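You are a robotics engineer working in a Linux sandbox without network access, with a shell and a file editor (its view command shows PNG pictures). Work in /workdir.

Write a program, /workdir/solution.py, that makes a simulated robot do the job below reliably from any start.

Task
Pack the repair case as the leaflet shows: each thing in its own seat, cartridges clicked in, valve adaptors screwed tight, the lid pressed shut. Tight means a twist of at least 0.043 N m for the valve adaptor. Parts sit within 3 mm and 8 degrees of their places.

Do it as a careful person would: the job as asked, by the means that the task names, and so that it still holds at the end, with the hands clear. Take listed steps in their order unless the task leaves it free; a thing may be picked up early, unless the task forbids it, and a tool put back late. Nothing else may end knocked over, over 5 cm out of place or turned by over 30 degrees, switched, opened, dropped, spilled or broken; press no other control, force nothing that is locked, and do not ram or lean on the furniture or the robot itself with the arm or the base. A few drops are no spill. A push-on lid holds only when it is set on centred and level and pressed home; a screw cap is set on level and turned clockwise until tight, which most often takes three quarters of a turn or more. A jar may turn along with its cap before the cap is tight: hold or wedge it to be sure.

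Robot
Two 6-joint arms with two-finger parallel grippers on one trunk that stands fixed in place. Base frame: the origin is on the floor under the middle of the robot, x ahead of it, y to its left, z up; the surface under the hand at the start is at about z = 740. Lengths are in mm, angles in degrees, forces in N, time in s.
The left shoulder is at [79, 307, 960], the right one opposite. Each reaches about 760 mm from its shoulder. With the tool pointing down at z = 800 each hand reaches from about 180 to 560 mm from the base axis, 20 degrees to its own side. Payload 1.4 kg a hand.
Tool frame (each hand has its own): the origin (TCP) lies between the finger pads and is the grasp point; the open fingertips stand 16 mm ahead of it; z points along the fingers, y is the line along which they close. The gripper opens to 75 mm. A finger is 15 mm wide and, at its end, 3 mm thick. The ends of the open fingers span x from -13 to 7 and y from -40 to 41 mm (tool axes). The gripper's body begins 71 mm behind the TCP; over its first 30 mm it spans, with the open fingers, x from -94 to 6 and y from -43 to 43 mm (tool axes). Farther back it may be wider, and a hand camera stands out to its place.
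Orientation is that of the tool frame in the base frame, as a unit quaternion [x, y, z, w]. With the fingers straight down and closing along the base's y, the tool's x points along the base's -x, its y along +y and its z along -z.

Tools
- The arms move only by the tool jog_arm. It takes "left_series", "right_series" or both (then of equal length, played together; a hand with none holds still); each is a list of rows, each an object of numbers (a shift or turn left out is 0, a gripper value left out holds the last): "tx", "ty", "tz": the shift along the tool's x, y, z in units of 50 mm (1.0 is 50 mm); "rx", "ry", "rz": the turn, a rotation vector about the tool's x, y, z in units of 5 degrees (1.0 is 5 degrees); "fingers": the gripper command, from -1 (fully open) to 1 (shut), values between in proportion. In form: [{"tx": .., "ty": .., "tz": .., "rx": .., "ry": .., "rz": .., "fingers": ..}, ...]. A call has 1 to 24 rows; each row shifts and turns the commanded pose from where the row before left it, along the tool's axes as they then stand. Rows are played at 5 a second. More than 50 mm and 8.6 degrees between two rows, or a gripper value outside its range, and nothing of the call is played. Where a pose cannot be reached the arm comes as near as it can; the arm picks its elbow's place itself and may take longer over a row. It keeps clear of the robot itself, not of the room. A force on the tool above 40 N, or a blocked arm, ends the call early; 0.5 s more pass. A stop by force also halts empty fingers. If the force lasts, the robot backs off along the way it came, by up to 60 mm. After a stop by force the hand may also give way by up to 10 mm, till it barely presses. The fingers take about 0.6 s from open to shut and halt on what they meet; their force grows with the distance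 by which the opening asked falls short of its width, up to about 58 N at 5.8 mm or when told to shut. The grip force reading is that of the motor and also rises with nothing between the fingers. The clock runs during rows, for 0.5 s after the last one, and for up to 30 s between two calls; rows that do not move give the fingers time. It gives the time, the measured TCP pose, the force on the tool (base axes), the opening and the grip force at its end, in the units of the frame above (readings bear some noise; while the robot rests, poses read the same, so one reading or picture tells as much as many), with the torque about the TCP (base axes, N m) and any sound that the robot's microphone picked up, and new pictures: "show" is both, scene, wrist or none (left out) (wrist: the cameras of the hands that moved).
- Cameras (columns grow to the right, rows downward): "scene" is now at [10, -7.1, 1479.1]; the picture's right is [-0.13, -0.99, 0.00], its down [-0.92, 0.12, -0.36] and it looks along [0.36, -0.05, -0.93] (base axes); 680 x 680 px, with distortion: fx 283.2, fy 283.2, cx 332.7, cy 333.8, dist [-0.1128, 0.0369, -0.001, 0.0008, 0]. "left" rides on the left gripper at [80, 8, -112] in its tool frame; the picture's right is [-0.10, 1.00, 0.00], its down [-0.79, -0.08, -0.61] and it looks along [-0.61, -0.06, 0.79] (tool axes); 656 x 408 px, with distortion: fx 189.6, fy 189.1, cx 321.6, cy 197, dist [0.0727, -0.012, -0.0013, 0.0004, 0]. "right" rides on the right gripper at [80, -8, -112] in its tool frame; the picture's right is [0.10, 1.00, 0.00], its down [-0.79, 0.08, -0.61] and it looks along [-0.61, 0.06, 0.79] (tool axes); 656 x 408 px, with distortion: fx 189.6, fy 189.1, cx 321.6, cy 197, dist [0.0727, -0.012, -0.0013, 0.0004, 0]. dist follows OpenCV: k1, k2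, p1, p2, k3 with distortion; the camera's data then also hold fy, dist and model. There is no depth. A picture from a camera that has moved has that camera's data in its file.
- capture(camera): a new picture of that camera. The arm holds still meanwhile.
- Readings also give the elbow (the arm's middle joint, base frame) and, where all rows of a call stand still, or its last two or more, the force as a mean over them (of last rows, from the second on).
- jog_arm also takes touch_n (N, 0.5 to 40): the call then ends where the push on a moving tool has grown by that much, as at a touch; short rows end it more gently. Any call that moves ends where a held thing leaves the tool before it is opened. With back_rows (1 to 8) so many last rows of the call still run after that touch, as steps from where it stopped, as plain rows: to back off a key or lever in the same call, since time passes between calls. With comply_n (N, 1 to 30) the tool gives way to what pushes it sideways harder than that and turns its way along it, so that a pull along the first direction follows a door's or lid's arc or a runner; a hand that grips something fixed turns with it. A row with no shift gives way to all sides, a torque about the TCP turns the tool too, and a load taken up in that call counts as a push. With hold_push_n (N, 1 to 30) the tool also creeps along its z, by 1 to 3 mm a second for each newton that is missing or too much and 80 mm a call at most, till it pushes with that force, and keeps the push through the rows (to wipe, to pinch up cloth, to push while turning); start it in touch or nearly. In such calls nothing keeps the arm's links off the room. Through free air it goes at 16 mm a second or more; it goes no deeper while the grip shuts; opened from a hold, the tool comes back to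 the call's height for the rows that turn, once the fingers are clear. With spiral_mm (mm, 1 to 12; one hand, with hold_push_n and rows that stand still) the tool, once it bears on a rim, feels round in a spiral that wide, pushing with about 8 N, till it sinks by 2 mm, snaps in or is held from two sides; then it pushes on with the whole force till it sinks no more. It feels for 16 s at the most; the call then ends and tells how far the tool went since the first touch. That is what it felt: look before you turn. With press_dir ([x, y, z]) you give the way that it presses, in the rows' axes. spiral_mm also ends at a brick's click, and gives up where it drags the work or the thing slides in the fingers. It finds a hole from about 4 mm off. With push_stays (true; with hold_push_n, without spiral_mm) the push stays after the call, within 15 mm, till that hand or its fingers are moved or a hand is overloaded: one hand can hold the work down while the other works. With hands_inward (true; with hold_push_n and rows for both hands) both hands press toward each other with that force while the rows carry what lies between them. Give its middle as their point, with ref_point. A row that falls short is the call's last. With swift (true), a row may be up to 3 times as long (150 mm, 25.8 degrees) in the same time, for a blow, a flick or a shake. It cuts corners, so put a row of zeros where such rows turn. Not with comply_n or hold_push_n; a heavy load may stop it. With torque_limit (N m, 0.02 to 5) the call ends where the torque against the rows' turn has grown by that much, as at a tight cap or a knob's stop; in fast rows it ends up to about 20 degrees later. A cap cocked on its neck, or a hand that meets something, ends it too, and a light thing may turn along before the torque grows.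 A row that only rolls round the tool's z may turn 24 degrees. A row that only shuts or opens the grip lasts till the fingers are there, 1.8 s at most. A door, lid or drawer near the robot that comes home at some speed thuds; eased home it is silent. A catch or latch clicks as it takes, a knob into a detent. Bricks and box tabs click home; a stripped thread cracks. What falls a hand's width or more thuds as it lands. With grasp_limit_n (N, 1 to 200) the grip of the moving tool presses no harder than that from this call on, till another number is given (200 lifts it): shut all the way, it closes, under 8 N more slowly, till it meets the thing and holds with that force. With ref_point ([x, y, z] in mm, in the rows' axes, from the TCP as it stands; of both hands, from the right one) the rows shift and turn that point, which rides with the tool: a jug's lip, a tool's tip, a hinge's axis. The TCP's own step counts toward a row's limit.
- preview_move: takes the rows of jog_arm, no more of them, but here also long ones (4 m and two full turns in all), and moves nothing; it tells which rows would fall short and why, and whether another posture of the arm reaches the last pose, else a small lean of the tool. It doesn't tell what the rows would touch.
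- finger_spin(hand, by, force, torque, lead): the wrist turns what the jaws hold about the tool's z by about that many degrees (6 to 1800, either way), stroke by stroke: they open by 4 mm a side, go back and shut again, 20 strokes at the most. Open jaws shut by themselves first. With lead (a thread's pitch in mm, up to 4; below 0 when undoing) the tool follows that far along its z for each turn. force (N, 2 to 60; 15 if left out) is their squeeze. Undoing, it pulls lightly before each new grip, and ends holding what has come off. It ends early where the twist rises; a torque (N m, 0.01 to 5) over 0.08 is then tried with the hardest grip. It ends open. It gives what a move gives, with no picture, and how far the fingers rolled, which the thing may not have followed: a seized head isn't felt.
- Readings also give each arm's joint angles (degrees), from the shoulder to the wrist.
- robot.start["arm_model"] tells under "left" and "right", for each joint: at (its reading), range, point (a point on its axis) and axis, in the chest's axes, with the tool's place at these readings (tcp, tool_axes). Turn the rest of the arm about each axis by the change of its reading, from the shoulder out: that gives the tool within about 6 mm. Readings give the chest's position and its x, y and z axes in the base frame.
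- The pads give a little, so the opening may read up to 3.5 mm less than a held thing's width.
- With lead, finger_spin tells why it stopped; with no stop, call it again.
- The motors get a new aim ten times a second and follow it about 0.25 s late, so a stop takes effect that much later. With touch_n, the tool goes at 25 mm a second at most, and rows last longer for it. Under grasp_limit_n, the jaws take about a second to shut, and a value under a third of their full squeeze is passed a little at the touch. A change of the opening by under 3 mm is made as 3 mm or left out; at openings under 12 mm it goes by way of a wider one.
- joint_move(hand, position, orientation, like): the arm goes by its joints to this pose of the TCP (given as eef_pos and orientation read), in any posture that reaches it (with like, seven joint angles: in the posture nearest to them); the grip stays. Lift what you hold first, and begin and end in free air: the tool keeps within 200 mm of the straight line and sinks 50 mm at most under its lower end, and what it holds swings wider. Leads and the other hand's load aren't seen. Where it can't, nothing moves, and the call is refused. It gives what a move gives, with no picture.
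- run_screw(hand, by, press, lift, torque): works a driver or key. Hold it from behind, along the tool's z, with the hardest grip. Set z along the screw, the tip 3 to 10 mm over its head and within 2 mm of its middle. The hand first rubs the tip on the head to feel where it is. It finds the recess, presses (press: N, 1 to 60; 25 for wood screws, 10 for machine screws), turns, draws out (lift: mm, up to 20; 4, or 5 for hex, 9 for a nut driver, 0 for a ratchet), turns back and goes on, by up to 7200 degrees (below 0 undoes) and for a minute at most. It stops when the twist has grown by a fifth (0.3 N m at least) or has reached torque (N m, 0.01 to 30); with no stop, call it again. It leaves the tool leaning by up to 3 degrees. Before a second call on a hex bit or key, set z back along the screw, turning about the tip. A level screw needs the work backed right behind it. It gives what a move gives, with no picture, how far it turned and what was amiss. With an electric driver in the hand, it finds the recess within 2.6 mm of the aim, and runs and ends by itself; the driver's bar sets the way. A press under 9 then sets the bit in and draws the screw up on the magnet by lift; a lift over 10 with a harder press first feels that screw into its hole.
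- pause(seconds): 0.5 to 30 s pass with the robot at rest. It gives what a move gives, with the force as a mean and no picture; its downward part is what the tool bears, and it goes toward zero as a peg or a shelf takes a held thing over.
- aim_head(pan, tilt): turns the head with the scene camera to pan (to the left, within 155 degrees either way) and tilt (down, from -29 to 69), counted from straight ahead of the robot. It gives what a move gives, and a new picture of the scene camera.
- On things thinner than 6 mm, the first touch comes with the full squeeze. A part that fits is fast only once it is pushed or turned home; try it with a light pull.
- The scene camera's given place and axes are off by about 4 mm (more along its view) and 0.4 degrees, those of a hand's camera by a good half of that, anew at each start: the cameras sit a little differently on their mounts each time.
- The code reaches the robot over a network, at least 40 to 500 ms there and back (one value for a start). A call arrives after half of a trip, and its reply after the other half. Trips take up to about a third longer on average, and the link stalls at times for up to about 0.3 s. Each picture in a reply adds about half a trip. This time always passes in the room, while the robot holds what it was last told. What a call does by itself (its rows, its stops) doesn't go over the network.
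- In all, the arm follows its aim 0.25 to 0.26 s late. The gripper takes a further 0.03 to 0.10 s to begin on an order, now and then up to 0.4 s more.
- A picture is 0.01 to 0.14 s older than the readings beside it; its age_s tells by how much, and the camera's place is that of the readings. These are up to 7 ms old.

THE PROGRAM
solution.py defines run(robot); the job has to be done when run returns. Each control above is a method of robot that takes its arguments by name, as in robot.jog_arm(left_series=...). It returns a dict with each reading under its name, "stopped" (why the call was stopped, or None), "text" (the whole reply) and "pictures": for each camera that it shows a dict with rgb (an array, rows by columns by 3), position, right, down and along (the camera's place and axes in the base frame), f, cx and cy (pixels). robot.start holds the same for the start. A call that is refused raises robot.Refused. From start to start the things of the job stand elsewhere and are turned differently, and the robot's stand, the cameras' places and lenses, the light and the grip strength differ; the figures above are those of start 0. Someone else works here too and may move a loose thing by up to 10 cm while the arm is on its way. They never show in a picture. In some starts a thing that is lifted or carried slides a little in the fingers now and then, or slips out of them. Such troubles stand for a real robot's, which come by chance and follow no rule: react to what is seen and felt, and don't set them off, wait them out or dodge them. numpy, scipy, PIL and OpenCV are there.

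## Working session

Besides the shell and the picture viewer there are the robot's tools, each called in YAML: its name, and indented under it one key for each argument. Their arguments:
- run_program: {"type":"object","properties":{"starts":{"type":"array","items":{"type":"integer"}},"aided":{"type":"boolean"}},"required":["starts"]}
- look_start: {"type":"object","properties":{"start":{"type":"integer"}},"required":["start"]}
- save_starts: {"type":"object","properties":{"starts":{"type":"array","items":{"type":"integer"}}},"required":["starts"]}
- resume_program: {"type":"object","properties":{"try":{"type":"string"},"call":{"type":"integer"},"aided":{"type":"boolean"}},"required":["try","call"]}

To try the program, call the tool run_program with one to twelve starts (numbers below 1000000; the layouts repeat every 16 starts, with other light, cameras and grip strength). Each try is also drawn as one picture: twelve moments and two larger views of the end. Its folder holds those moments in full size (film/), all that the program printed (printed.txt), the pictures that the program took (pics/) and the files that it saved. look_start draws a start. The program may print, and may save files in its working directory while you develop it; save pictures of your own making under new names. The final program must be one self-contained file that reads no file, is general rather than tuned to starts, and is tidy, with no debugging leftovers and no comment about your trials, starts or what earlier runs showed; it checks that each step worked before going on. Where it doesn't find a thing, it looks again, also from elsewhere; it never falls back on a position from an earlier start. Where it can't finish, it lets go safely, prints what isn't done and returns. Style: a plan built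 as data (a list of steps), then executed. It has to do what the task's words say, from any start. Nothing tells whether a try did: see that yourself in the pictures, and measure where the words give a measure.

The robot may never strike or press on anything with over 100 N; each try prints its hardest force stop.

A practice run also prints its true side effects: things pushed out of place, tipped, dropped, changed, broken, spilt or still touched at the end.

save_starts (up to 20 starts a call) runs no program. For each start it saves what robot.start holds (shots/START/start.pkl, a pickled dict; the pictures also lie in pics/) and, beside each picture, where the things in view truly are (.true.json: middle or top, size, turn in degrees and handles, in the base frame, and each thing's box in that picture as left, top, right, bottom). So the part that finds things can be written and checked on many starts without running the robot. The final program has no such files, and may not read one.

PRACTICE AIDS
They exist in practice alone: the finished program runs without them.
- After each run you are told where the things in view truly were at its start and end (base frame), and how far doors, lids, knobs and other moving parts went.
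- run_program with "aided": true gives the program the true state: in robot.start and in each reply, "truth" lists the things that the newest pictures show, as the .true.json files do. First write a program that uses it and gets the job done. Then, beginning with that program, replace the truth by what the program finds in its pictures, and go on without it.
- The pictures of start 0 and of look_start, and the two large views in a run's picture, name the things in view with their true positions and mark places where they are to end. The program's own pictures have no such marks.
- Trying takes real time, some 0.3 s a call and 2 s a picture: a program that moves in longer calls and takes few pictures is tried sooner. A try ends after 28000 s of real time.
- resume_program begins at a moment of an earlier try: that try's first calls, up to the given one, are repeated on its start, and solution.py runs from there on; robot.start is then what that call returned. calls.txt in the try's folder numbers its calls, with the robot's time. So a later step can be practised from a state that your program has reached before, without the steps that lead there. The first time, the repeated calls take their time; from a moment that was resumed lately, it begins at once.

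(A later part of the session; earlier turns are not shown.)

```bash
cd /workdir && cat src/e_match.py
```

```text
# ---------------------------------------------------------------- matching drawings to pictures

def band(rgb, weight, blur, tones=TONES):
    """The detail of an image at one scale, as brightness and two colour differences, with shade taken out."""
    fine, wide = (smoothed(rgb, weight, sigma) @ tones.T for sigma in (blur, 2.5 * blur + 2))
    return (fine - wide) / (np.maximum(wide[..., :1], 0) + 14)


@dataclass
class Match:
    view: np.ndarray
    score: float = 0.0
    count: int = 0
    information: np.ndarray = field(default_factory=lambda: np.zeros((6, 6)))


def compare(picture, paint, view, blur):
    """The drawn and the real detail round a thing, or None where too little of it shows."""
    drawing = paint(picture, view, int(8 + 4 * blur))
    if drawing is None or min(drawing.cover.shape) < 8:
        return None
    weight = (~picture.hidden[drawing.window]).astype(np.float32)
    want = band(cv2.GaussianBlur(drawing.colour, (0, 0), 0.8), weight, blur, picture.tones)
    glare = np.asarray(drawing.glare)[..., None]
    real = band(np.where(glare, drawing.colour, picture.rgb[drawing.window]), weight, blur, picture.tones)
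    usable = (grown(1 - weight, 1 + int(blur)) == 0) & (grown(drawing.cover, 1 + int(blur)) > 0)
    return (drawing, want, real, usable) if usable.sum() > 25 else None


def slide(picture, paint, view, blur, reach):
    """Turn the line of sight by up to `reach` pixels, to where the drawing fits the picture best."""
    found = compare(picture, paint, view, blur)
    if found is None:
        return view
    drawing, want, _, usable = found
    visible = (~picture.hidden).astype(np.float32)
    whole = band(picture.rgb, visible, blur, picture.tones) * visible[..., None]
    rows, columns = drawing.window
    area = cv2.copyMakeBorder(whole, *[reach] * 4, cv2.BORDER_CONSTANT)
    area = area[rows.start:rows.stop + 2 * reach, columns.start:columns.stop + 2 * reach]
    overlap = cv2.matchTemplate(area, want * usable[..., None], cv2.TM_CCORR)
    energy = cv2.matchTemplate((area ** 2).sum(2), usable.astype(np.float32), cv2.TM_CCORR)
    best = np.array(cv2.minMaxLoc(overlap / np.sqrt(energy + 0.3 * (want[usable] ** 2).sum()))[3]) - reach
    middle = np.argwhere(usable).mean(0)[::-1] + [columns.start, rows.start]
    before, after = (ray / norm(ray) for ray in picture.rays([middle, middle + best]))
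    return pose(turn=cv2.Rodrigues(np.cross(before, after))[0]) @ view


def match(picture, paint, view, spread, blurs, anchor=None):
    """Move a thing's pose in the camera's frame till its drawing lies on the picture.

    `spread` holds how far it may stray from `anchor` in each of its own six freedoms.
    """
    anchor = view if anchor is None else anchor
    prior = np.diag(1 / np.asarray(spread, float) ** 2)
    nudges = [from_six(0.01 * unit) for unit in np.eye(6)]
    result = Match(view)
    for blur in blurs:
        found = compare(picture, paint, view, blur)
        if found is None:
            return Match(view)
        drawing, want, real, usable = found
        slope = np.stack(np.gradient(want, axis=(1, 0)), -1)
        strength = np.sqrt((slope ** 2).sum((2, 3)))
        depth = np.where(drawing.depth > 0, drawing.depth, grown(drawing.depth, 4))
        chosen = np.argwhere(usable & (depth > 0) & (strength > 0.12 * np.percentile(strength[usable], 95)))
        if len(chosen) < 20:
            return Match(view)
        stride = 1 + len(chosen) // 9000
        rows, columns = chosen[::stride].T
        corner = np.array([drawing.window[1].start, drawing.window[0].start])
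        points = carry(inverse(view), picture.rays(np.stack([columns, rows], 1) + corner) * depth[rows, columns, None])
        here = picture.pixels(carry(view, points))
        motion = np.stack([picture.pixels(carry(view @ nudge, points)) - here for nudge in nudges], -1) / 0.01
        jacobian = slope[rows, columns] @ motion
        wanted = want[rows, columns]
        weight = np.ones((len(rows), 1))
        for _ in range(8):
            got = sample(real, picture.pixels(carry(view, points)) - corner)
            gain = math.sqrt((weight * got ** 2).sum() / (weight * wanted ** 2).sum() + 1e-9)
            error = got / gain - wanted
            size = (error ** 2).sum(1, keepdims=True)
            noise = np.median(size) + 1e-5
            weight = 1 / (1 + size / (4 * noise))
            weighted = (jacobian * weight[..., None]).reshape(-1, 6) * stride / (noise * (6 + 8 * blur ** 2))
            information = weighted.T @ jacobian.reshape(-1, 6)
            pull = weighted.T @ error.ravel() + prior @ to_six(inverse(anchor) @ view)
            view = view @ from_six(-np.linalg.solve(information + prior, pull))
        score = (got * wanted).sum() / math.sqrt((got ** 2).sum() * (wanted ** 2).sum() + 1e-9)
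        result = Match(view, float(score), len(chosen), information)
    return result


def measured(picture, mesh, guess, spread, blurs, axes=None, reach=0, backdrop=None):
    """The pose of a mesh that is near a guess, and how well it fits. `spread` counts along `axes`, from its middle."""
    corners = mesh.corners()
    middle = pose(carry(guess, (corners.min(0) + corners.max(0)) / 2), axes)
    paint = painter(mesh.moved(inverse(middle) @ guess), backdrop)
    anchor = picture.view_of(middle)
    found = match(picture, paint, slide(picture, paint, anchor, blurs[0], reach) if reach else anchor, spread, blurs, anchor)
    return picture.camera @ found.view @ inverse(middle) @ guess, found.score


def stands_out(picture, mesh, place, backdrop):
    """Whether a picture is clearly more like a backdrop with a mesh on it than like the backdrop alone."""
    found = compare(picture, painter(mesh, backdrop), picture.view_of(place), 1.6)
    if found is None:
        return False
    drawing, want, real, usable = found
    bare = band(backdrop[drawing.window], np.float32(~picture.hidden[drawing.window]), 1.6)
    want, bare, real = ((detail[usable] * [1, 2.5, 2.5]).ravel() for detail in (want, bare, real))
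    return (want / norm(want) - bare / norm(bare)) @ real > 0.22 * norm(real)


def creases(picture):
    """Where the picture changes from row to row, whatever the colours on either side."""
    detail = band(picture.rgb, np.ones(picture.hidden.shape, np.float32), 0.7)
    strength = cv2.GaussianBlur(norm(np.gradient(detail, axis=0)), (5, 1), 1.2)
    strength = strength / (strength + 0.03)
    return strength - cv2.GaussianBlur(strength, (1, 11), 0, sigmaY=2)


class Imprint:
    """How a held thing looked to the hand's camera, to tell later whether it has shifted in the fingers."""

    def __init__(self, picture, mesh):
        drawing = draw(picture, mesh.moved(inverse(picture.camera)), fine=1)
        area = np.zeros_like(picture.hidden)
        area[drawing.window] = grown(drawing.cover, 2) > 0
        area[:8], area[-8:] = False, False
        self.rows, self.columns = np.nonzero(area & ~picture.hidden)
        self.values = creases(picture)[self.rows, self.columns]

    def likeness(self, picture):
        """How well it fits a picture when it is shifted by -7 to 7 rows."""
        values = creases(picture)[self.rows + np.arange(-7, 8)[:, None], self.columns]
        return values @ self.values / (norm(values) * norm(self.values) + 1e-9)

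    def fits(self, picture, leeway):
        likeness = self.likeness(picture)
        return likeness[7 - leeway:8 + leeway].max() > max(0.1, likeness.max() - 0.12)
```

```bash
cd /workdir && cat src/m_hands.py
```

```text
# ---------------------------------------------------------------- taking and placing

FINE = (1.6, 1.0, 0.7)
LOOKOUTS = [(x, y) for x, ys in ((200, (120, 400, -400, -120)), (420, (-150, -450, 450, 150))) for y in ys]
SEARCH = [(0, 0), (0, 0), (0.9, 0), (-0.9, 0), (0, 0.9), (0, -0.9), (1.8, 0), (-1.8, 0)]
LID_OVERSHOOT, LID_HEADROOM = 14.0, 7.0
LENGTHWISE_DOWN, CROSSWISE_DOWN = [(share / 4, 1) for share in range(4, -1, -1)], [(0, share / 10) for share in range(9, -1, -1)]
CASE_FRICTION = 2.4
THREAD_PITCH, TIGHT_TWIST, FEWEST_TURNS, USUAL_TURNS, MOST_TURNS = 0.6, 0.06, 2.5, 5, 11


def meeting_point(sightings, height, height_spread, size):
    """The point that agrees best with some lines of sight, each from an eye to a measured point, and with a height."""
    normal = np.diag([0, 0, height_spread ** -2])
    pull = normal @ [0, 0, height]
    for (eye, point), spread in zip(sightings[::-1], (0.4, 1.0)):
        along = np.outer(point - eye, point - eye) / norm(point - eye) ** 2
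        weight = (np.eye(3) - along) / spread ** 2 + along / (220 / size) ** 2
        normal, pull = normal + weight, pull + weight @ point
    return np.linalg.solve(normal, pull)


@dataclass
class Load:
    """A thing in the fingers: the tool's pose in its frame, where it lay, where and how the hand's camera last
    measured it, whether a second look has confirmed that, and the seat that has caught it once a snap is heard."""
    thing: Thing
    grasp: np.ndarray
    opening: float
    origin: np.ndarray
    measured_at: np.ndarray = None
    measured_grasp: np.ndarray = None
    imprint: Imprint = None
    score: float = 0.0
    confirmed: bool = False
    catch: np.ndarray = None

    @property
    def foot(self):
        return inverse(self.grasp)[:3, 3]

    def pose(self, tool):
        return tool @ inverse(self.grasp)

    def spot(self, corner):
        """A corner of its underside, in the tool's frame."""
        return carry(inverse(self.grasp), corner * self.thing.kind.size / 2)


class Hands:
    """Moves of the two arms over the bench."""

    def __init__(self, robot):
        self.robot, self.bench = robot, Bench()
        self.arms = [Arm(robot, side) for side in SIGNS]

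    def travel(self, arm, goal, pace=28.0):
        """Go up, across and down to a tool pose, with the other arm out of the way."""
        for other in self.arms:
            if other is not arm and not other.parked and not np.allclose(goal, parking(arm.side)):
                self.park(other)
        if not arm.in_step:
            arm.lift(np.clip(BENCH_Z + 110 - arm.tool[2, 3], 0, 45))
            arm.regain_step()
        arm.parked = False
        arm.recall_frame(goal[:3, 3])
        spots, load = [BODY_SPOTS, finger_spots(arm.opening)[::4]], arm.load
        if load:
            spots.append(carry(inverse(load.grasp), spots_on(load.thing.kind.bulk, 8)))
        joints = route(arm, goal, np.vstack(spots), self.bench.terrain(load and load.thing))
        if joints is None:
            raise Trouble("there is no free way for the arm")
        self.check(arm, arm.follow(paced(arm.side, joints, pace)))

    def check(self, arm, played=True):
        if arm.load and arm.opening < 0.6 * arm.load.opening:
            raise Trouble(f"the {arm.load.thing.kind.name} has left the fingers")
        if not played and (arm.load is None or arm.load.thing.seat is None):
            raise Trouble("the arm was stopped")

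    def park(self, arm):
        if not arm.parked:
            self.travel(arm, parking(arm.side), 40)
            arm.parked = True

    def head_picture(self):
        """The bench from the head, with both arms out of the way."""
        for arm in self.arms:
            self.park(arm)
        picture = Picture(self.robot.aim_head(pan=0, tilt=60)["pictures"]["scene"])
        return picture.without([part.moved(arm.tool) for arm in self.arms for part in (PALM, fingers_mesh(arm.opening))], 7)

    def seek(self, finds):
        """Look for missing things with the hands' cameras: at doubtful finds, along the near edge where the head does not
        see, over the bench, and in the case."""
        bench = self.bench
        for place in [find.thing.centre[:2] for find in finds] + LOOKOUTS:
            arm = self.arms[int(place[1] < 0)]
            for tool in viewpoints(arm, np.array([*place, BENCH_Z]), bench.terrain(), 1) if bench.missing() else []:
                arm.open_to(0)
                self.travel(arm, tool, 40)
                finds += bench.search(arm.look(), bench.loose()).things(bench.missing(), place, 220)
                mark("seek", side=arm.side, camera=arm.tool @ arm.mount, tool=arm.tool, finds=[(find.thing.kind.name, round(find.likeness, 2), find.thing.centre.round().tolist()) for find in finds])
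                bench.adopt(finds, SURE)
        for arm in self.arms:
            for tool in viewpoints(arm, bench.case[:3, 3], bench.terrain(), 1) if set(bench.missing()) - {LID} else []:
                self.travel(arm, tool, 40)
                picture = self.sight_case(arm)
                search = CaseSearch(picture, bench.backdrop(picture), bench.case)
                finds += [find for find in map(search.stray, set(bench.missing()) - {LID}) if find.likeness > 0.6]
                mark("strays", side=arm.side, camera=picture.camera, tool=arm.tool, finds=[(find.thing.kind.name, round(find.likeness, 2), find.thing.centre.round().tolist()) for find in finds])
        bench.adopt(finds)

    def take_stock(self):
        """See anew where the case and the things are."""
        picture = self.head_picture()
        self.bench.follow_case(picture)
        self.seek(self.bench.update(picture))

    def calibrate(self):
        """Look at the empty case from many postures, to learn how the arms and their cameras truly stand."""
        def view_of_case(arm):
            picture = arm.look()
            start = slide(picture, paint_case, picture.view_of(bench.case), 3, 45)
            return match(picture, paint_case, start, [30, 30, 30, 5, 5, 5], (4, 3, 2, *FINE))

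        bench, sightings, mounts = self.bench, [], {arm: arm.mount for arm in self.arms}
        for arm in self.arms:
            for number, tool in enumerate(viewpoints(arm, bench.case[:3, 3], bench.terrain(), 6)):
                self.travel(arm, tool, 40)
                if number == 0:
                    mounts[arm] = arm.mount = find_mount(arm)
                    posture, sways = arm.joints, []
                    for way in (1, -1, 1):
                        arm.follow(posture - np.outer([1, 2, 2, 2, 1, 0], way * (USUAL_PLAY > 0)))
                        view = view_of_case(arm).view
                        sways.append((arm.readings + arm.offsets, way, view))
                    arm.play = fit_play(arm, sways)
                    arm.slack = -arm.play / 2
                    mark("play", play=arm.play * 10, sways=sways)
                found = view_of_case(arm)
                if found.score > 0.5:
                    sightings.append((arm, arm.joints - arm.offsets, found.view))
                    fit_arms(self.arms, sightings, mounts, bench.case)

    def sight_case(self, arm):
        """Measure the case in a hand's picture; it also shows how high and level the hand truly is."""
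        bench, picture = self.bench, arm.look()
        if arm.load:
            arm.load.thing.pose = arm.load.pose(arm.tool)
        clear, paint, view = picture.without(bench.meshes(*bench.packed()), 3), bench.painter(), picture.view_of(bench.case)
        found = match(clear, paint, view, [8, 8, 4, 0.7, 0.7, 3], (6, 4, 2.5, 1.6))
        for reach in (30, 80):
            if found.score < 0.4:
                wide = match(clear, paint, slide(clear, paint, view, 4, reach), [30, 30, 10, 1.2, 1.2, 10], (6, 4, 3, 2.5, 1.6))
                found = wide if wide.score > found.score + 0.1 else found
        if found.score < 0.25:
            raise Trouble("the case is not where it was")
        if not (arm.load and arm.load.thing.kind is LID):
            found = match(picture.without(bench.meshes(), 3), paint_case, found.view, [2, 2, 3, 1, 1, 1], FINE)
        focus = shift(*np.clip(carry(inverse(bench.case), arm.tool[:3, 3])[:2], np.negative(CASE_HALF), CASE_HALF))
        mark("case", score=found.score, change=to_six(inverse(focus) @ inverse(view) @ found.view @ focus))
        seen = picture.camera @ found.view
        level = shift(*(seen @ focus)[:2, 3], BENCH_Z) @ turn_z(yaw_of(seen)) @ inverse(focus)
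        arm.correct(level @ inverse(seen))
        picture.camera = arm.tool @ arm.mount
        bench.move_case(level)
        return picture

    def sight_load(self, arm):
        """Measure, over the bare bench, where the held thing sits in the fingers. At first its height is known by touch."""
        def fit(step):
            place, score = measured(picture, kind.mesh, pose(step * across[:, 0]) @ guess, spread, FINE, across)
            return place, score * min(filled(picture, kind.mesh.moved(place)) / 0.72, 1) ** 3

        load, whole = arm.load, arm.look()
        load.confirmed = load.imprint is not None and load.imprint.likeness(whole)[7] > 0.8
        mark("again", likeness=load.imprint and load.imprint.likeness(whole)[5:10] * 100)
        if load.confirmed:
            return
        kind, picture = load.thing.kind, whole.without(self.bench.meshes(load.thing), 0)
        guess, across, picture.tones = load.pose(arm.tool), turn_z(yaw_of(arm.tool, 1) - 90)[:3, :3], VIVID_TONES
        spread = [2, 0.7, 1.5 if load.imprint else 0.12, 0.05, 0.05, 0.01 if kind.spins == ROUND else 0.5]
        found, score = fit(0)
        if score < 0.35:
            found, score = max((found, score), *map(fit, (-10.5, -7, -3.5, 3.5, 7, 10.5)), key=lambda each: each[1])
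        mark("load", side=arm.side, kind=kind.name, guess=guess, found=found, score=score, camera=picture.camera, tool=arm.tool)
        if score < 0.2 or load.imprint and (score < load.score - 0.1 or norm((found - guess)[:3, 3]) > 4):
            raise Trouble(f"the {kind.name} has slipped in the fingers")
        load.thing.pose = found
        load.grasp = load.measured_grasp = inverse(found) @ arm.tool
        load.measured_at, load.imprint, load.score = arm.tool, Imprint(whole, load.thing.mesh), score

    def sight_thing(self, arm, thing, widely):
        """The line of sight to a thing on the bench, whose pose is brought up to date. Widely, it may lie any way nearby."""
        def fit(guess):
            spread = [15, 15, 8, 0.05, 0.05, 0.01 if guess.round else 12]
            return measured(picture, kind.mesh, guess.pose, spread, (2.5, *FINE), reach=40 if widely and guess is thing else 8)

        def merit(each):
            place, score = each
            neck = filled(picture, NECK.moved(place)) if kind is CARTRIDGE else 0
            same_way = place[:3, 2] @ thing.pose[:3, 2]
            return score + 0.3 * neck + 0.02 * same_way - norm((carry(place, kind.centre) - thing.centre)[:2]) / 400

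        kind, picture = thing.kind, arm.look().without(self.bench.meshes(thing), 0)
        finds = self.bench.search(picture).things([kind], thing.centre, 90) if widely else []
        guesses = [thing] + [find.thing for find in finds]
        guesses += [guess.turned(180) for guess in guesses if widely and not guess.round and len(kind.spins) != 2]
        fits = list(map(fit, guesses))
        found, score = max(fits, key=merit)
        mark("thing", side=arm.side, kind=kind.name, guess=thing.pose, found=found, score=score, camera=picture.camera, tool=arm.tool, scores=[round(f[1], 2) for f in fits])
        alike = any(find.likeness > 0.8 and norm(find.thing.centre - carry(found, kind.centre)) < 15 for find in finds)
        if widely and score < (0.28 if alike else 0.45):
            self.bench.disprove(thing)
            raise Trouble(f"the {kind.name} is not where it was")
        behind_deck = not widely and not picture.without([DECK.moved(shift(4))]).shows(thing.centre[None])[0]
        found = found if score > 0.25 and not behind_deck else thing.pose
        sighting = picture.camera[:3, 3], carry(found, kind.centre)
        height = BENCH_Z + carry(kind.rests()[int(lean_of(found) > 45)], kind.centre)[2]
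        centre = meeting_point([sighting], height, 2.5, kind.span)
        thing.pose = shift(*(centre - sighting[1])[:2], height - sighting[1][2]) @ found
        return sighting

    def take(self, arm, thing, tool, finely):
        """Look at a thing, feel for the bench beside it, and close the fingers on it: finely at the height that its seat
        asks for, else down at the bench. Tells whether it was where it was thought."""
        kind, grasp, before = thing.kind, inverse(thing.pose) @ tool, thing.pose
        terrain, width, low = self.bench.terrain(thing), float(kind.width_for(grasp)), grounded(tool, kind.width, kind.ledge)
        spare = (more for more in (30, 22, 16) if terrain.room(carry(low, finger_spots(width + more + 8)), True) > -1)
        opening = width + next(spare, 12)
        arm.open_to(opening)
        self.travel(arm, shift(z=HOVER) @ low)
        sightings = [self.sight_thing(arm, thing, True)]
        spin = min(turn_z(np.array(kind.spins)), key=lambda spin: norm(to_six(inverse(before) @ thing.pose @ spin)[3:]))
        thing.pose = thing.pose @ spin
        change = to_six(inverse(before) @ thing.pose)
        if norm(change[:3]) > 25 or norm(change[3:]) > 12:
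            return False
        self.check(arm, arm.glide(arm.raised(grounded(thing.pose @ grasp, opening, kind.ledge), 11), 5))
        if not arm.touch_down(PINCH, arm.tip_height - kind.ledge):
            raise Trouble("the fingers did not find the bench")
        rise = np.array([0, 0, kind.ledge - arm.tip_height])
        if norm(rise) > 14:
            raise Trouble("the fingers came down on something")
        arm.correct(pose(rise))
        sightings = [(eye + rise, point + rise) for eye, point in sightings]
        thing.pose = pose(meeting_point(sightings, thing.centre[2], 0.4, kind.span) - thing.centre) @ thing.pose
        mark("touch", rise=rise[2], side=arm.side, elbow=arm.joints[2], lean=lean_of(arm.tool @ DOWN), finely=finely)
        sightings.append(self.sight_thing(arm, thing, False))
        centre = meeting_point(sightings, thing.centre[2], 0.4, kind.span)
        arm.correct(shift(z=thing.centre[2] - centre[2]))
        thing.pose = shift(*(centre - thing.centre)[:2]) @ thing.pose
        tool = thing.pose @ grasp if finely else grounded(thing.pose @ grasp, opening, kind.ledge)
        if finely:
            arm.trim(PINCH, carry(tool, PINCH), yaw_of(tool, 1), aside=0.7, high=1.3)
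            self.check(arm, arm.in_step and norm(carry(arm.tool, PINCH) - carry(tool, PINCH)) < 5)
            if kind.ribbed:
                width = 8.0
                arm.open_to(12.5)
                arm.touch_down(PINCH, 2.5)
                arm.correct(shift(z=np.clip(LEVER_TOP - arm.tip_height, -3, 3)))
        elif norm((carry(arm.tool, PINCH) - carry(tool, PINCH))[:2]) > 2.5:
< truncated lines 264-367 >
... terrain = arm.load, arm.load.thing.kind, self.bench.terrain(arm.load.thing)
        place, spins = self.bench.case @ seat, turn_z(np.array(kind.spins))
        cost = seat_costs(arm, kind, place, load.grasp, terrain, leeway=2.5)
        if kind is ADAPTOR:
            cost -= np.minimum(stroke_steps(arm, place @ spins @ load.grasp, terrain), 10) / 2
        if np.isinf(cost).all():
            raise Trouble(f"the {kind.name} cannot get to its seat as it is held")
        seat = seat @ spins[cost.argmin()]
        corners = np.array([[1, 1, 0], [1, -1, 0], [-1, 1, 0], [-1, -1, 0]]) * any(kind.lean)
        tools = self.bench.case @ seat @ np.array([leaning(kind, corner, *kind.lean) for corner in corners]) @ load.grasp
        turn, joints = (self.bench.case @ seat)[:3, :3], arm.solve(tools)
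        rises = [arm.wrist_turns(angles, load.spot(corner), turn @ corner)[1] for angles, corner in zip(joints, corners)]
        cramped = 20 * (corners @ seat[0, :3] > 0) if kind is LID else 6 * np.abs(np.add(rises, 0.1))
        return seat, corners[np.argmin(np.minimum(strain(arm, tools, terrain), 50) + cramped)]

    def lay_down(self, arm, seat, corner, leans, push):
        """Take the held thing through some leans about its low corner, which stays where it is and is pushed as given."""
        load, kind = arm.load, arm.load.thing.kind
        place = shift(*carry(arm.tool, load.spot(corner))[:2], BENCH_Z + seat[2, 3]) @ turn_z(yaw_of(load.pose(arm.tool)))
        leant = np.array([leaning(kind, corner, *np.multiply(lean, kind.lean)) for lean in leans])
        tools = place @ pose(-corner * kind.size / 2) @ leant @ load.grasp
        self.check(arm, arm.follow(arm.solve(tools), firmly=leans[-1] == (0, 0), bearing=(load.foot, push)))

    def slide_in(self, arm, seat, corner):
        """Stand the lid's low corner in the case, slide it to the end wall and then to the long wall, laying it down after each.
        It stops where the corner stands on something or has gone over a wall."""
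        def beyond():
            return (carry(inverse(self.bench.case @ seat) @ arm.tool, load.spot(corner)) * corner - LID.size / 2)[:2]

        load, ways = arm.load, (self.bench.case @ seat)[:3, :2].T * corner[:2, None]
        self.check(arm, arm.sink(load.spot(corner), self.gaps(arm).min() - LID_HEADROOM, LID_HEADROOM + 6, firmly=True))
        mark("stood", gaps=[self.gaps(arm).min(), self.gaps(arm).max()], past=beyond(), corner=corner[:2])
        for way, leans in zip(ways, (LENGTHWISE_DOWN, CROSSWISE_DOWN)):
            if self.gaps(arm).min() > -4.5:
                return
            self.check(arm, arm.glide(pose(way * (LID.margin + LID_OVERSHOOT)) @ arm.tool, 2.5, bearing=(load.foot, [0, 0, -3])))
            mark("slid", gaps=[self.gaps(arm).min(), self.gaps(arm).max()], past=beyond())
            if beyond().max() > 7:
                return
            self.lay_down(arm, seat, corner, leans, way - [0, 0, 4])
            mark("laid", gaps=[self.gaps(arm).min(), self.gaps(arm).max()], past=beyond())

    def lean_in(self, arm, seat, corner):
        """Dip the held thing's low corner into its seat, shove it against the two walls there, and lay the thing down."""
        load, kind = arm.load, arm.load.thing.kind
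        spot, turn = load.spot(corner), (self.bench.case @ seat)[:3, :3]
        rise = arm.wrist_turns(arm.joints, spot, (kind.margin + 0.5) * turn @ corner)[1]
        dip = np.clip(0.7 * kind.rim + rise, 0.55 * kind.rim, 0.8 * kind.rim)
        self.check(arm, arm.sink(spot, self.gaps(arm).min() + dip))
        arm.trim(spot, carry(arm.tool, spot) - [0, 0, self.gaps(arm).min() + dip], aside=4, high=kind.rim / 5, tries=3)
        self.check(arm, arm.shove(spot, (kind.margin + 4) * turn @ corner))
        mark("shoved", depth=-self.gaps(arm).min(), past=(carry(inverse(self.bench.case @ seat), carry(arm.tool, spot)) * corner - kind.size / 2)[:2], corner=corner[:2])
        self.lay_down(arm, seat, corner, LENGTHWISE_DOWN + CROSSWISE_DOWN, 0.8 * turn @ corner - [0, 0, 3])

    def insert(self, arm, seat, presses=()):
        """Bring the held thing over its seat by the hand's camera and lower it in, then press harder and harder till it snaps."""
        bench, load, kind = self.bench, arm.load, arm.load.thing.kind
        corner, refusals = None, 0
        for offset in SEARCH:
            arriving = corner is None
            if arriving:
                seat, corner = self.way_in(arm, seat)
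            entry = shift(z=kind.rim) @ seat @ shift(*offset)
            if corner.any():
                entry = entry @ pose(-kind.margin * corner + [0, 0, LID_HEADROOM if kind is LID else -1])
                entry = entry @ turn_z(75 * sum(offset) / kind.size[0]) @ leaning(kind, corner, *kind.lean)
            if arriving:
                self.travel(arm, arm.raised(bench.case @ entry @ load.grasp, 22 if kind is LID else 15))
            if self.line_up(arm, entry):
                load.catch = seat if presses else None
                if corner.any():
                    (self.slide_in if kind is LID else self.lean_in)(arm, seat, corner)
                else:
                    first = min(kind.rim, 4.5)
                    self.check(arm, arm.sink(load.foot, self.gaps(arm).min() + first, kind.rim - first + 1, firmly=True))
                if load.thing.seat is not None:
                    return
                picture = self.sight_case(arm)
                unmoved, gaps = self.still_held(arm, picture, 1), self.gaps(arm)
                mark("sunk", elbow=arm.joints[2], lean=lean_of(arm.tool @ DOWN), gaps=[gaps.min(), gaps.max()], off=to_six(inverse(bench.case @ seat) @ load.pose(arm.tool)))
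                aside = norm((load.pose(arm.tool) - bench.case @ seat)[:2, 3])
                sunk = gaps.max() < -0.6 * kind.rim and aside < 5 and (unmoved or kind.grip > 20)
                entered = gaps.mean() < -1.5 if kind is LID else sunk
                for force in presses if entered else ():
                    if load.thing.seat is None:
                        arm.press(PINCH, force)
                if entered and not presses:
                    load.thing.seat = seat
                    arm.deepen(-0.4 * np.clip(gaps.mean() + kind.rim + 0.3, -2.5, 2.5) * (kind is not ADAPTOR))
                if load.thing.seat is not None:
                    return
                refusals += entered + 2 * (gaps.min() > 4)
                if unmoved and not entered and abs(gaps.min()) < 3.5 and not corner.any():
                    ray = load.thing.centre - picture.camera[:3, 3]
                    load.grasp = inverse(pose(-gaps.min() * ray / ray[2]) @ load.pose(arm.tool)) @ arm.tool
                arm.sink(load.foot, min(self.gaps(arm).min(), 0) - (18 if corner.any() else 11))
                if refusals > 2:
                    break
                if unmoved and arm.in_step:
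                    continue
            self.travel(arm, load.measured_at)
            self.sight_load(arm)
            corner = None
        raise Trouble(f"the {kind.name} does not go into its seat")

    def check_packed(self, arm, thing):
        """See, from two heights if need be, that a thing that was let go sits in its seat."""
        for _ in range(2):
            picture = self.sight_case(arm).without(self.bench.meshes(thing), 0)
            backdrop = self.bench.backdrop(picture, *self.bench.things)
            found, score = measured(picture, thing.kind.mesh, thing.pose, [3, 3, 3, 0.05, 0.05, 0.01], FINE, backdrop=backdrop)
            mark("packed", side=arm.side, kind=thing.kind.name, camera=picture.camera, tool=arm.tool, case=self.bench.case, found=found, score=score, off=(inverse(thing.pose) @ found)[:3, 3])
            ray = thing.centre - picture.camera[:3, 3]
            aside = norm(np.cross((found - thing.pose)[:3, 3], ray)) / norm(ray)
            if score > 0.28 and aside < 2.8 and stands_out(picture, thing.kind.mesh, found, backdrop):
                return
            self.travel(arm, shift(z=30) @ arm.tool)
        self.bench.things.remove(thing)
        raise Trouble(f"the {thing.kind.name} does not sit in its seat")

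    def close_on_case(self, arm, grasp, opening, force):
        """Close the fingers on something that is fast to the case, at a tool pose in the case's frame."""
        arm.open_to(opening)
        self.travel(arm, shift(z=24) @ self.bench.case @ grasp, 34)
        for _ in range(3):
            self.sight_case(arm)
            goal = carry(self.bench.case @ grasp, PINCH)
            if norm((carry(arm.tool, PINCH) - goal)[:2]) < 4.5:
                break
            self.check(arm, arm.glide(shift(z=22) @ self.bench.case @ grasp))
        self.check(arm, arm.glide(self.bench.case @ grasp, 3))
        if carry(arm.tool, PINCH)[2] > goal[2] + 3.5:
            arm.sink(PINCH, -3)
            arm.trim(PINCH, goal, aside=1, tries=3)
            arm.sink(PINCH, carry(arm.tool, PINCH)[2] - goal[2])
        arm.trim(PINCH, goal, aside=2.2, high=1.8, tries=3)
        arm.shut(force)
        mark("closed", opening=arm.opening, off=carry(arm.tool, PINCH) - goal)

    def draw_back(self, arm, height=HOVER):
        """Open the fingers a little and lift them clear."""
        arm.open_to(arm.opening + 9)
        arm.lift(height, 3)

    def drag_case(self, arm, grasp, goal):
        """Pinch the case's wall and slide the case to a goal."""
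        bench = self.bench
        self.close_on_case(arm, grasp, 15, 45)
        if not 0.3 < arm.opening < 6:
            raise Trouble("the fingers missed the case's wall")
        for legs in range(math.ceil(norm((goal - bench.case)[:3, 3]) / 80), 0, -1):
            end = between(bench.case, goal, 1 / legs)
            way = (end - bench.case)[:3, 3]
            self.check(arm, arm.glide(end @ grasp, 6, bearing=(inverse(grasp)[:3, 3], CASE_FRICTION * way / (norm(way) + 3))))
            heading = turn_z(yaw_of(arm.tool @ inverse(grasp)))
            bench.move_case(shift(*carry(arm.tool, PINCH)[:2], BENCH_Z) @ heading @ shift(*-carry(grasp, PINCH)[:2]))
            mark("dragged", short=to_six(inverse(bench.case) @ end)[[0, 1, 5]])
            self.sight_case(arm)
        self.draw_back(arm)

    def draw_in(self, pull, thing):
        """Set a fingertip on a thing and slide it along. Tells whether it was where it was thought."""
        arm, before = pull.arm, thing.centre
        arm.open_to(pull.opening)
        self.travel(arm, pose(-0.25 * (pull.tool[:3, 2] * [100, 100, 0] - [0, 0, 160])) @ pull.tool)
        sightings = [self.sight_thing(arm, thing, True)]
        if norm(thing.centre - before) > 35:
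            return False
        for height in (16, 9):
            self.check(arm, arm.glide(arm.raised(pose(thing.centre - before) @ pull.tool, height)))
            sightings.append(self.sight_thing(arm, thing, False))
            centre = meeting_point(sightings, thing.centre[2], 6, thing.kind.span)
            rise = np.array([0, 0, thing.centre[2] - centre[2]])
            arm.correct(pose(rise))
            sightings = [(eye + rise, point + rise) for eye, point in sightings]
            thing.pose = pose(centre + rise - thing.centre) @ thing.pose
            mark("pin", rise=rise[2], joints=arm.joints)
        goal = carry(pose(thing.centre - before) @ pull.tool, pull.tip)
        arm.trim(pull.tip, goal, aside=1.5)
        arm.touch_down(pull.tip, carry(arm.tool, pull.tip)[2] - goal[2])
        mark("rest", off=carry(arm.tool, pull.tip) - goal, side=arm.side, kind=thing.kind.name, camera=arm.look().camera, found=thing.pose, score=1)
        start = arm.tool
        for share in np.linspace(0, 1, 1 + round(norm(pull.way) / 43))[1:]:
            self.check(arm, arm.in_step and arm.glide(pose(share * pull.way) @ start, 4, bearing=(pull.tip, [0, 0, -5])))
            if arm.tip_height < thing.kind.size.min() / 2:
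                break
        thing.pose = pose(share * pull.way) @ thing.pose
        mark("pulled", share=share, off=carry(arm.tool, pull.tip) - goal - share * pull.way, side=arm.side, kind=thing.kind.name, camera=arm.look().camera, found=thing.pose, score=1)
        arm.lift(HOVER)
        return True

    def twist(self, arm, thing, angle):
        """Turn the held adaptor clockwise. Tells whether the twist has grown to that of a tight one."""
        spot, before = carry(inverse(arm.tool), thing.pose[:3, 3]) * [1, 0, 1], yaw_of(arm.tool)
        axis, angles = pose(carry(arm.tool, spot)), np.linspace(0, angle, 1 + math.ceil(angle / 6))[1:]
        tools = shift(z=-THREAD_PITCH * angles / 360) @ axis @ turn_z(-angles) @ inverse(axis) @ arm.tool
        played = arm.follow(arm.solve(tools), bearing=(spot, [0, 0, -1.5]), torque_limit=TIGHT_TWIST)
        thing.turns += ((before - yaw_of(arm.tool) + 30) % 360 - 30) / 360
        mark("twist", turns=thing.turns, stopped=str(arm.reply["stopped"])[:45], tips=arm.tip_height, moment=arm.reply[arm.side + "_moment"][2] * 100)
        return not played and "torque grew" in str(arm.reply["stopped"])

    def screw_tight(self, thing):
        """Turn an adaptor on its stud, stroke by stroke, till its twist has grown at two strokes running."""
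        spins, stops, misses = turn_z(np.array(ROUND)), 0, 0
        while stops < (2 if thing.turns > USUAL_TURNS else 4):
            terrain, holder = self.bench.terrain(thing), next((arm for arm in self.arms if arm.load), None)
            if holder:
                axis = pose(thing.centre)
                arm, holder.load = holder, None
                arm.relax()
                steps = stroke_steps(arm, axis @ spins @ inverse(axis) @ arm.tool, terrain)[0]
            else:
                tips = ADAPTOR.tips - THREAD_PITCH * thing.turns
                grasps = thing.seat @ shift(z=tips + 15) @ spins @ DOWN @ shift(-PINCH[0])
                runs = np.array([stroke_steps(arm, self.bench.case @ grasps, terrain) for arm in self.arms])
                which, start = np.unravel_index(runs.argmax(), runs.shape)
                arm, steps = self.arms[which], runs.max()
                if steps < 2:
                    raise Trouble("no hand has room to turn the valve adaptor")
                self.close_on_case(arm, grasps[start], ADAPTOR.width + 12, 25)
            if not 0.7 * ADAPTOR.width < arm.opening < ADAPTOR.width + 2:
                self.draw_back(arm)
                self.check_packed(arm, thing)
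                misses += 1
                if misses > 5:
                    raise Trouble("the fingers keep missing the valve adaptor on its stud")
                continue
            stops = (stops + 1) * (steps > 0 and self.twist(arm, thing, steps * ROUND[1]))
            self.draw_back(arm, 14)
            if thing.turns > MOST_TURNS:
                raise Trouble("the valve adaptor does not get tight")
        if thing.turns < FEWEST_TURNS:
            raise Trouble("the valve adaptor jams on its stud")
```

```bash
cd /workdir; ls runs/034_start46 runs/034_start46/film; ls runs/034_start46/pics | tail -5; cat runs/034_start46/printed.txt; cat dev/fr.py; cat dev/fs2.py
```

```text
runs/034_start46:
calls.txt
film
film.png
pics
printed.txt
solution.py

runs/034_start46/film:
00_0s.png
01_64s.png
02_171s.png
03_268s.png
04_404s.png
05_745s.png
06_921s.png
07_1262s.png
08_1559s.png
09_1917s.png
10_2628s.png
11_2731s.png
991_left.png
995_left.json
995_left.png
999_left.json
999_left.png
The case is packed and shut.
from ov import *
import json
from PIL import Image
def pic(d,n):
    j=json.load(open(f'{d}/pics/{n}.json')); j['rgb']=np.array(Image.open(f'{d}/pics/{n}.png').convert('RGB')); return Picture(j)
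def head(d,n): return pic(d,n+'_scene').without([m.moved(parking(a)) for a in SIGNS for m in (PALM,fingers_mesh(75))],7)
class R: start=pickle.load(open('../shots/0/start.pkl','rb'))
def mapimg(B):
    im=np.dstack([B.fixtures,B.firm*90,B.terrain().tight]).astype('u1')
    return im.transpose(1,0,2)[::-1,::-1]
from ov import *
np.set_printoptions(precision=0,suppress=True,linewidth=220)
OUT=pickle.load(open('/tmp/fs.pkl','rb')); rng=np.random.default_rng(0)
def meas(picture, mesh, guess, spread, blurs, reach, keep):
    corners = mesh.corners()
    middle = pose(carry(guess, (corners.min(0) + corners.max(0)) / 2))
    paint = painter(mesh.moved(inverse(middle) @ guess))
    anchor = picture.view_of(middle)
    start = slide(picture, paint, anchor, blurs[0], reach)
    if keep: start=pose(start[:3,3],anchor[:3,:3])
    if keep==2:
        s2=slide(picture, paint, start, blurs[0], 12); start=pose(s2[:3,3],anchor[:3,:3])
    found = match(picture, paint, start, spread, blurs, anchor)
    return picture.camera @ found.view @ inverse(middle) @ guess, found.score
S=[o for o in OUT if o['nxt']=='touch' and (o['sl']>60 or o['m']['kind']=='lid')]+[o for o in OUT if o['nxt']=='touch' and o['sl']<60][::12]
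res={}
for o in S[int(sys.argv[1])::2]:
    m=o['m']; P=Picture(unpack(o['pic'])); P.camera=m['camera']; P=P.without([PALM.moved(m['tool']),fingers_mesh(o['op']).moved(m['tool'])],1)
    kind=KINDS[m['kind']]; t=Thing(kind,m['found'])
    for a in (0,90,180,270,45,225):
        g=pose(turn_z(yaw_of(m['tool'])+a)[:3,0]*16+[0,0,rng.normal()*3])@t.turned(0 if t.round else rng.normal()*3).pose
        for keep in (0,1,2):
            f,s=meas(P,kind.mesh,g,[15,15,8,.05,.05,.01 if t.round else 12],(2.5,*FINE),40,keep)
            e=to_six(inverse(m['found'])@f); c=carry(f,kind.centre)-t.centre
            key=('lid' if kind is LID else 'long' if kind.size[0]>35 and not t.round else 'small',o['sl']>60)
            res.setdefault(key,[[],[],[]])[keep].append(s>m['score']-0.1 and norm(c)<12 and norm(e[3:])<5)
for k,v in sorted(res.items()): print(k,len(v[0]),np.sum(v,1))
```

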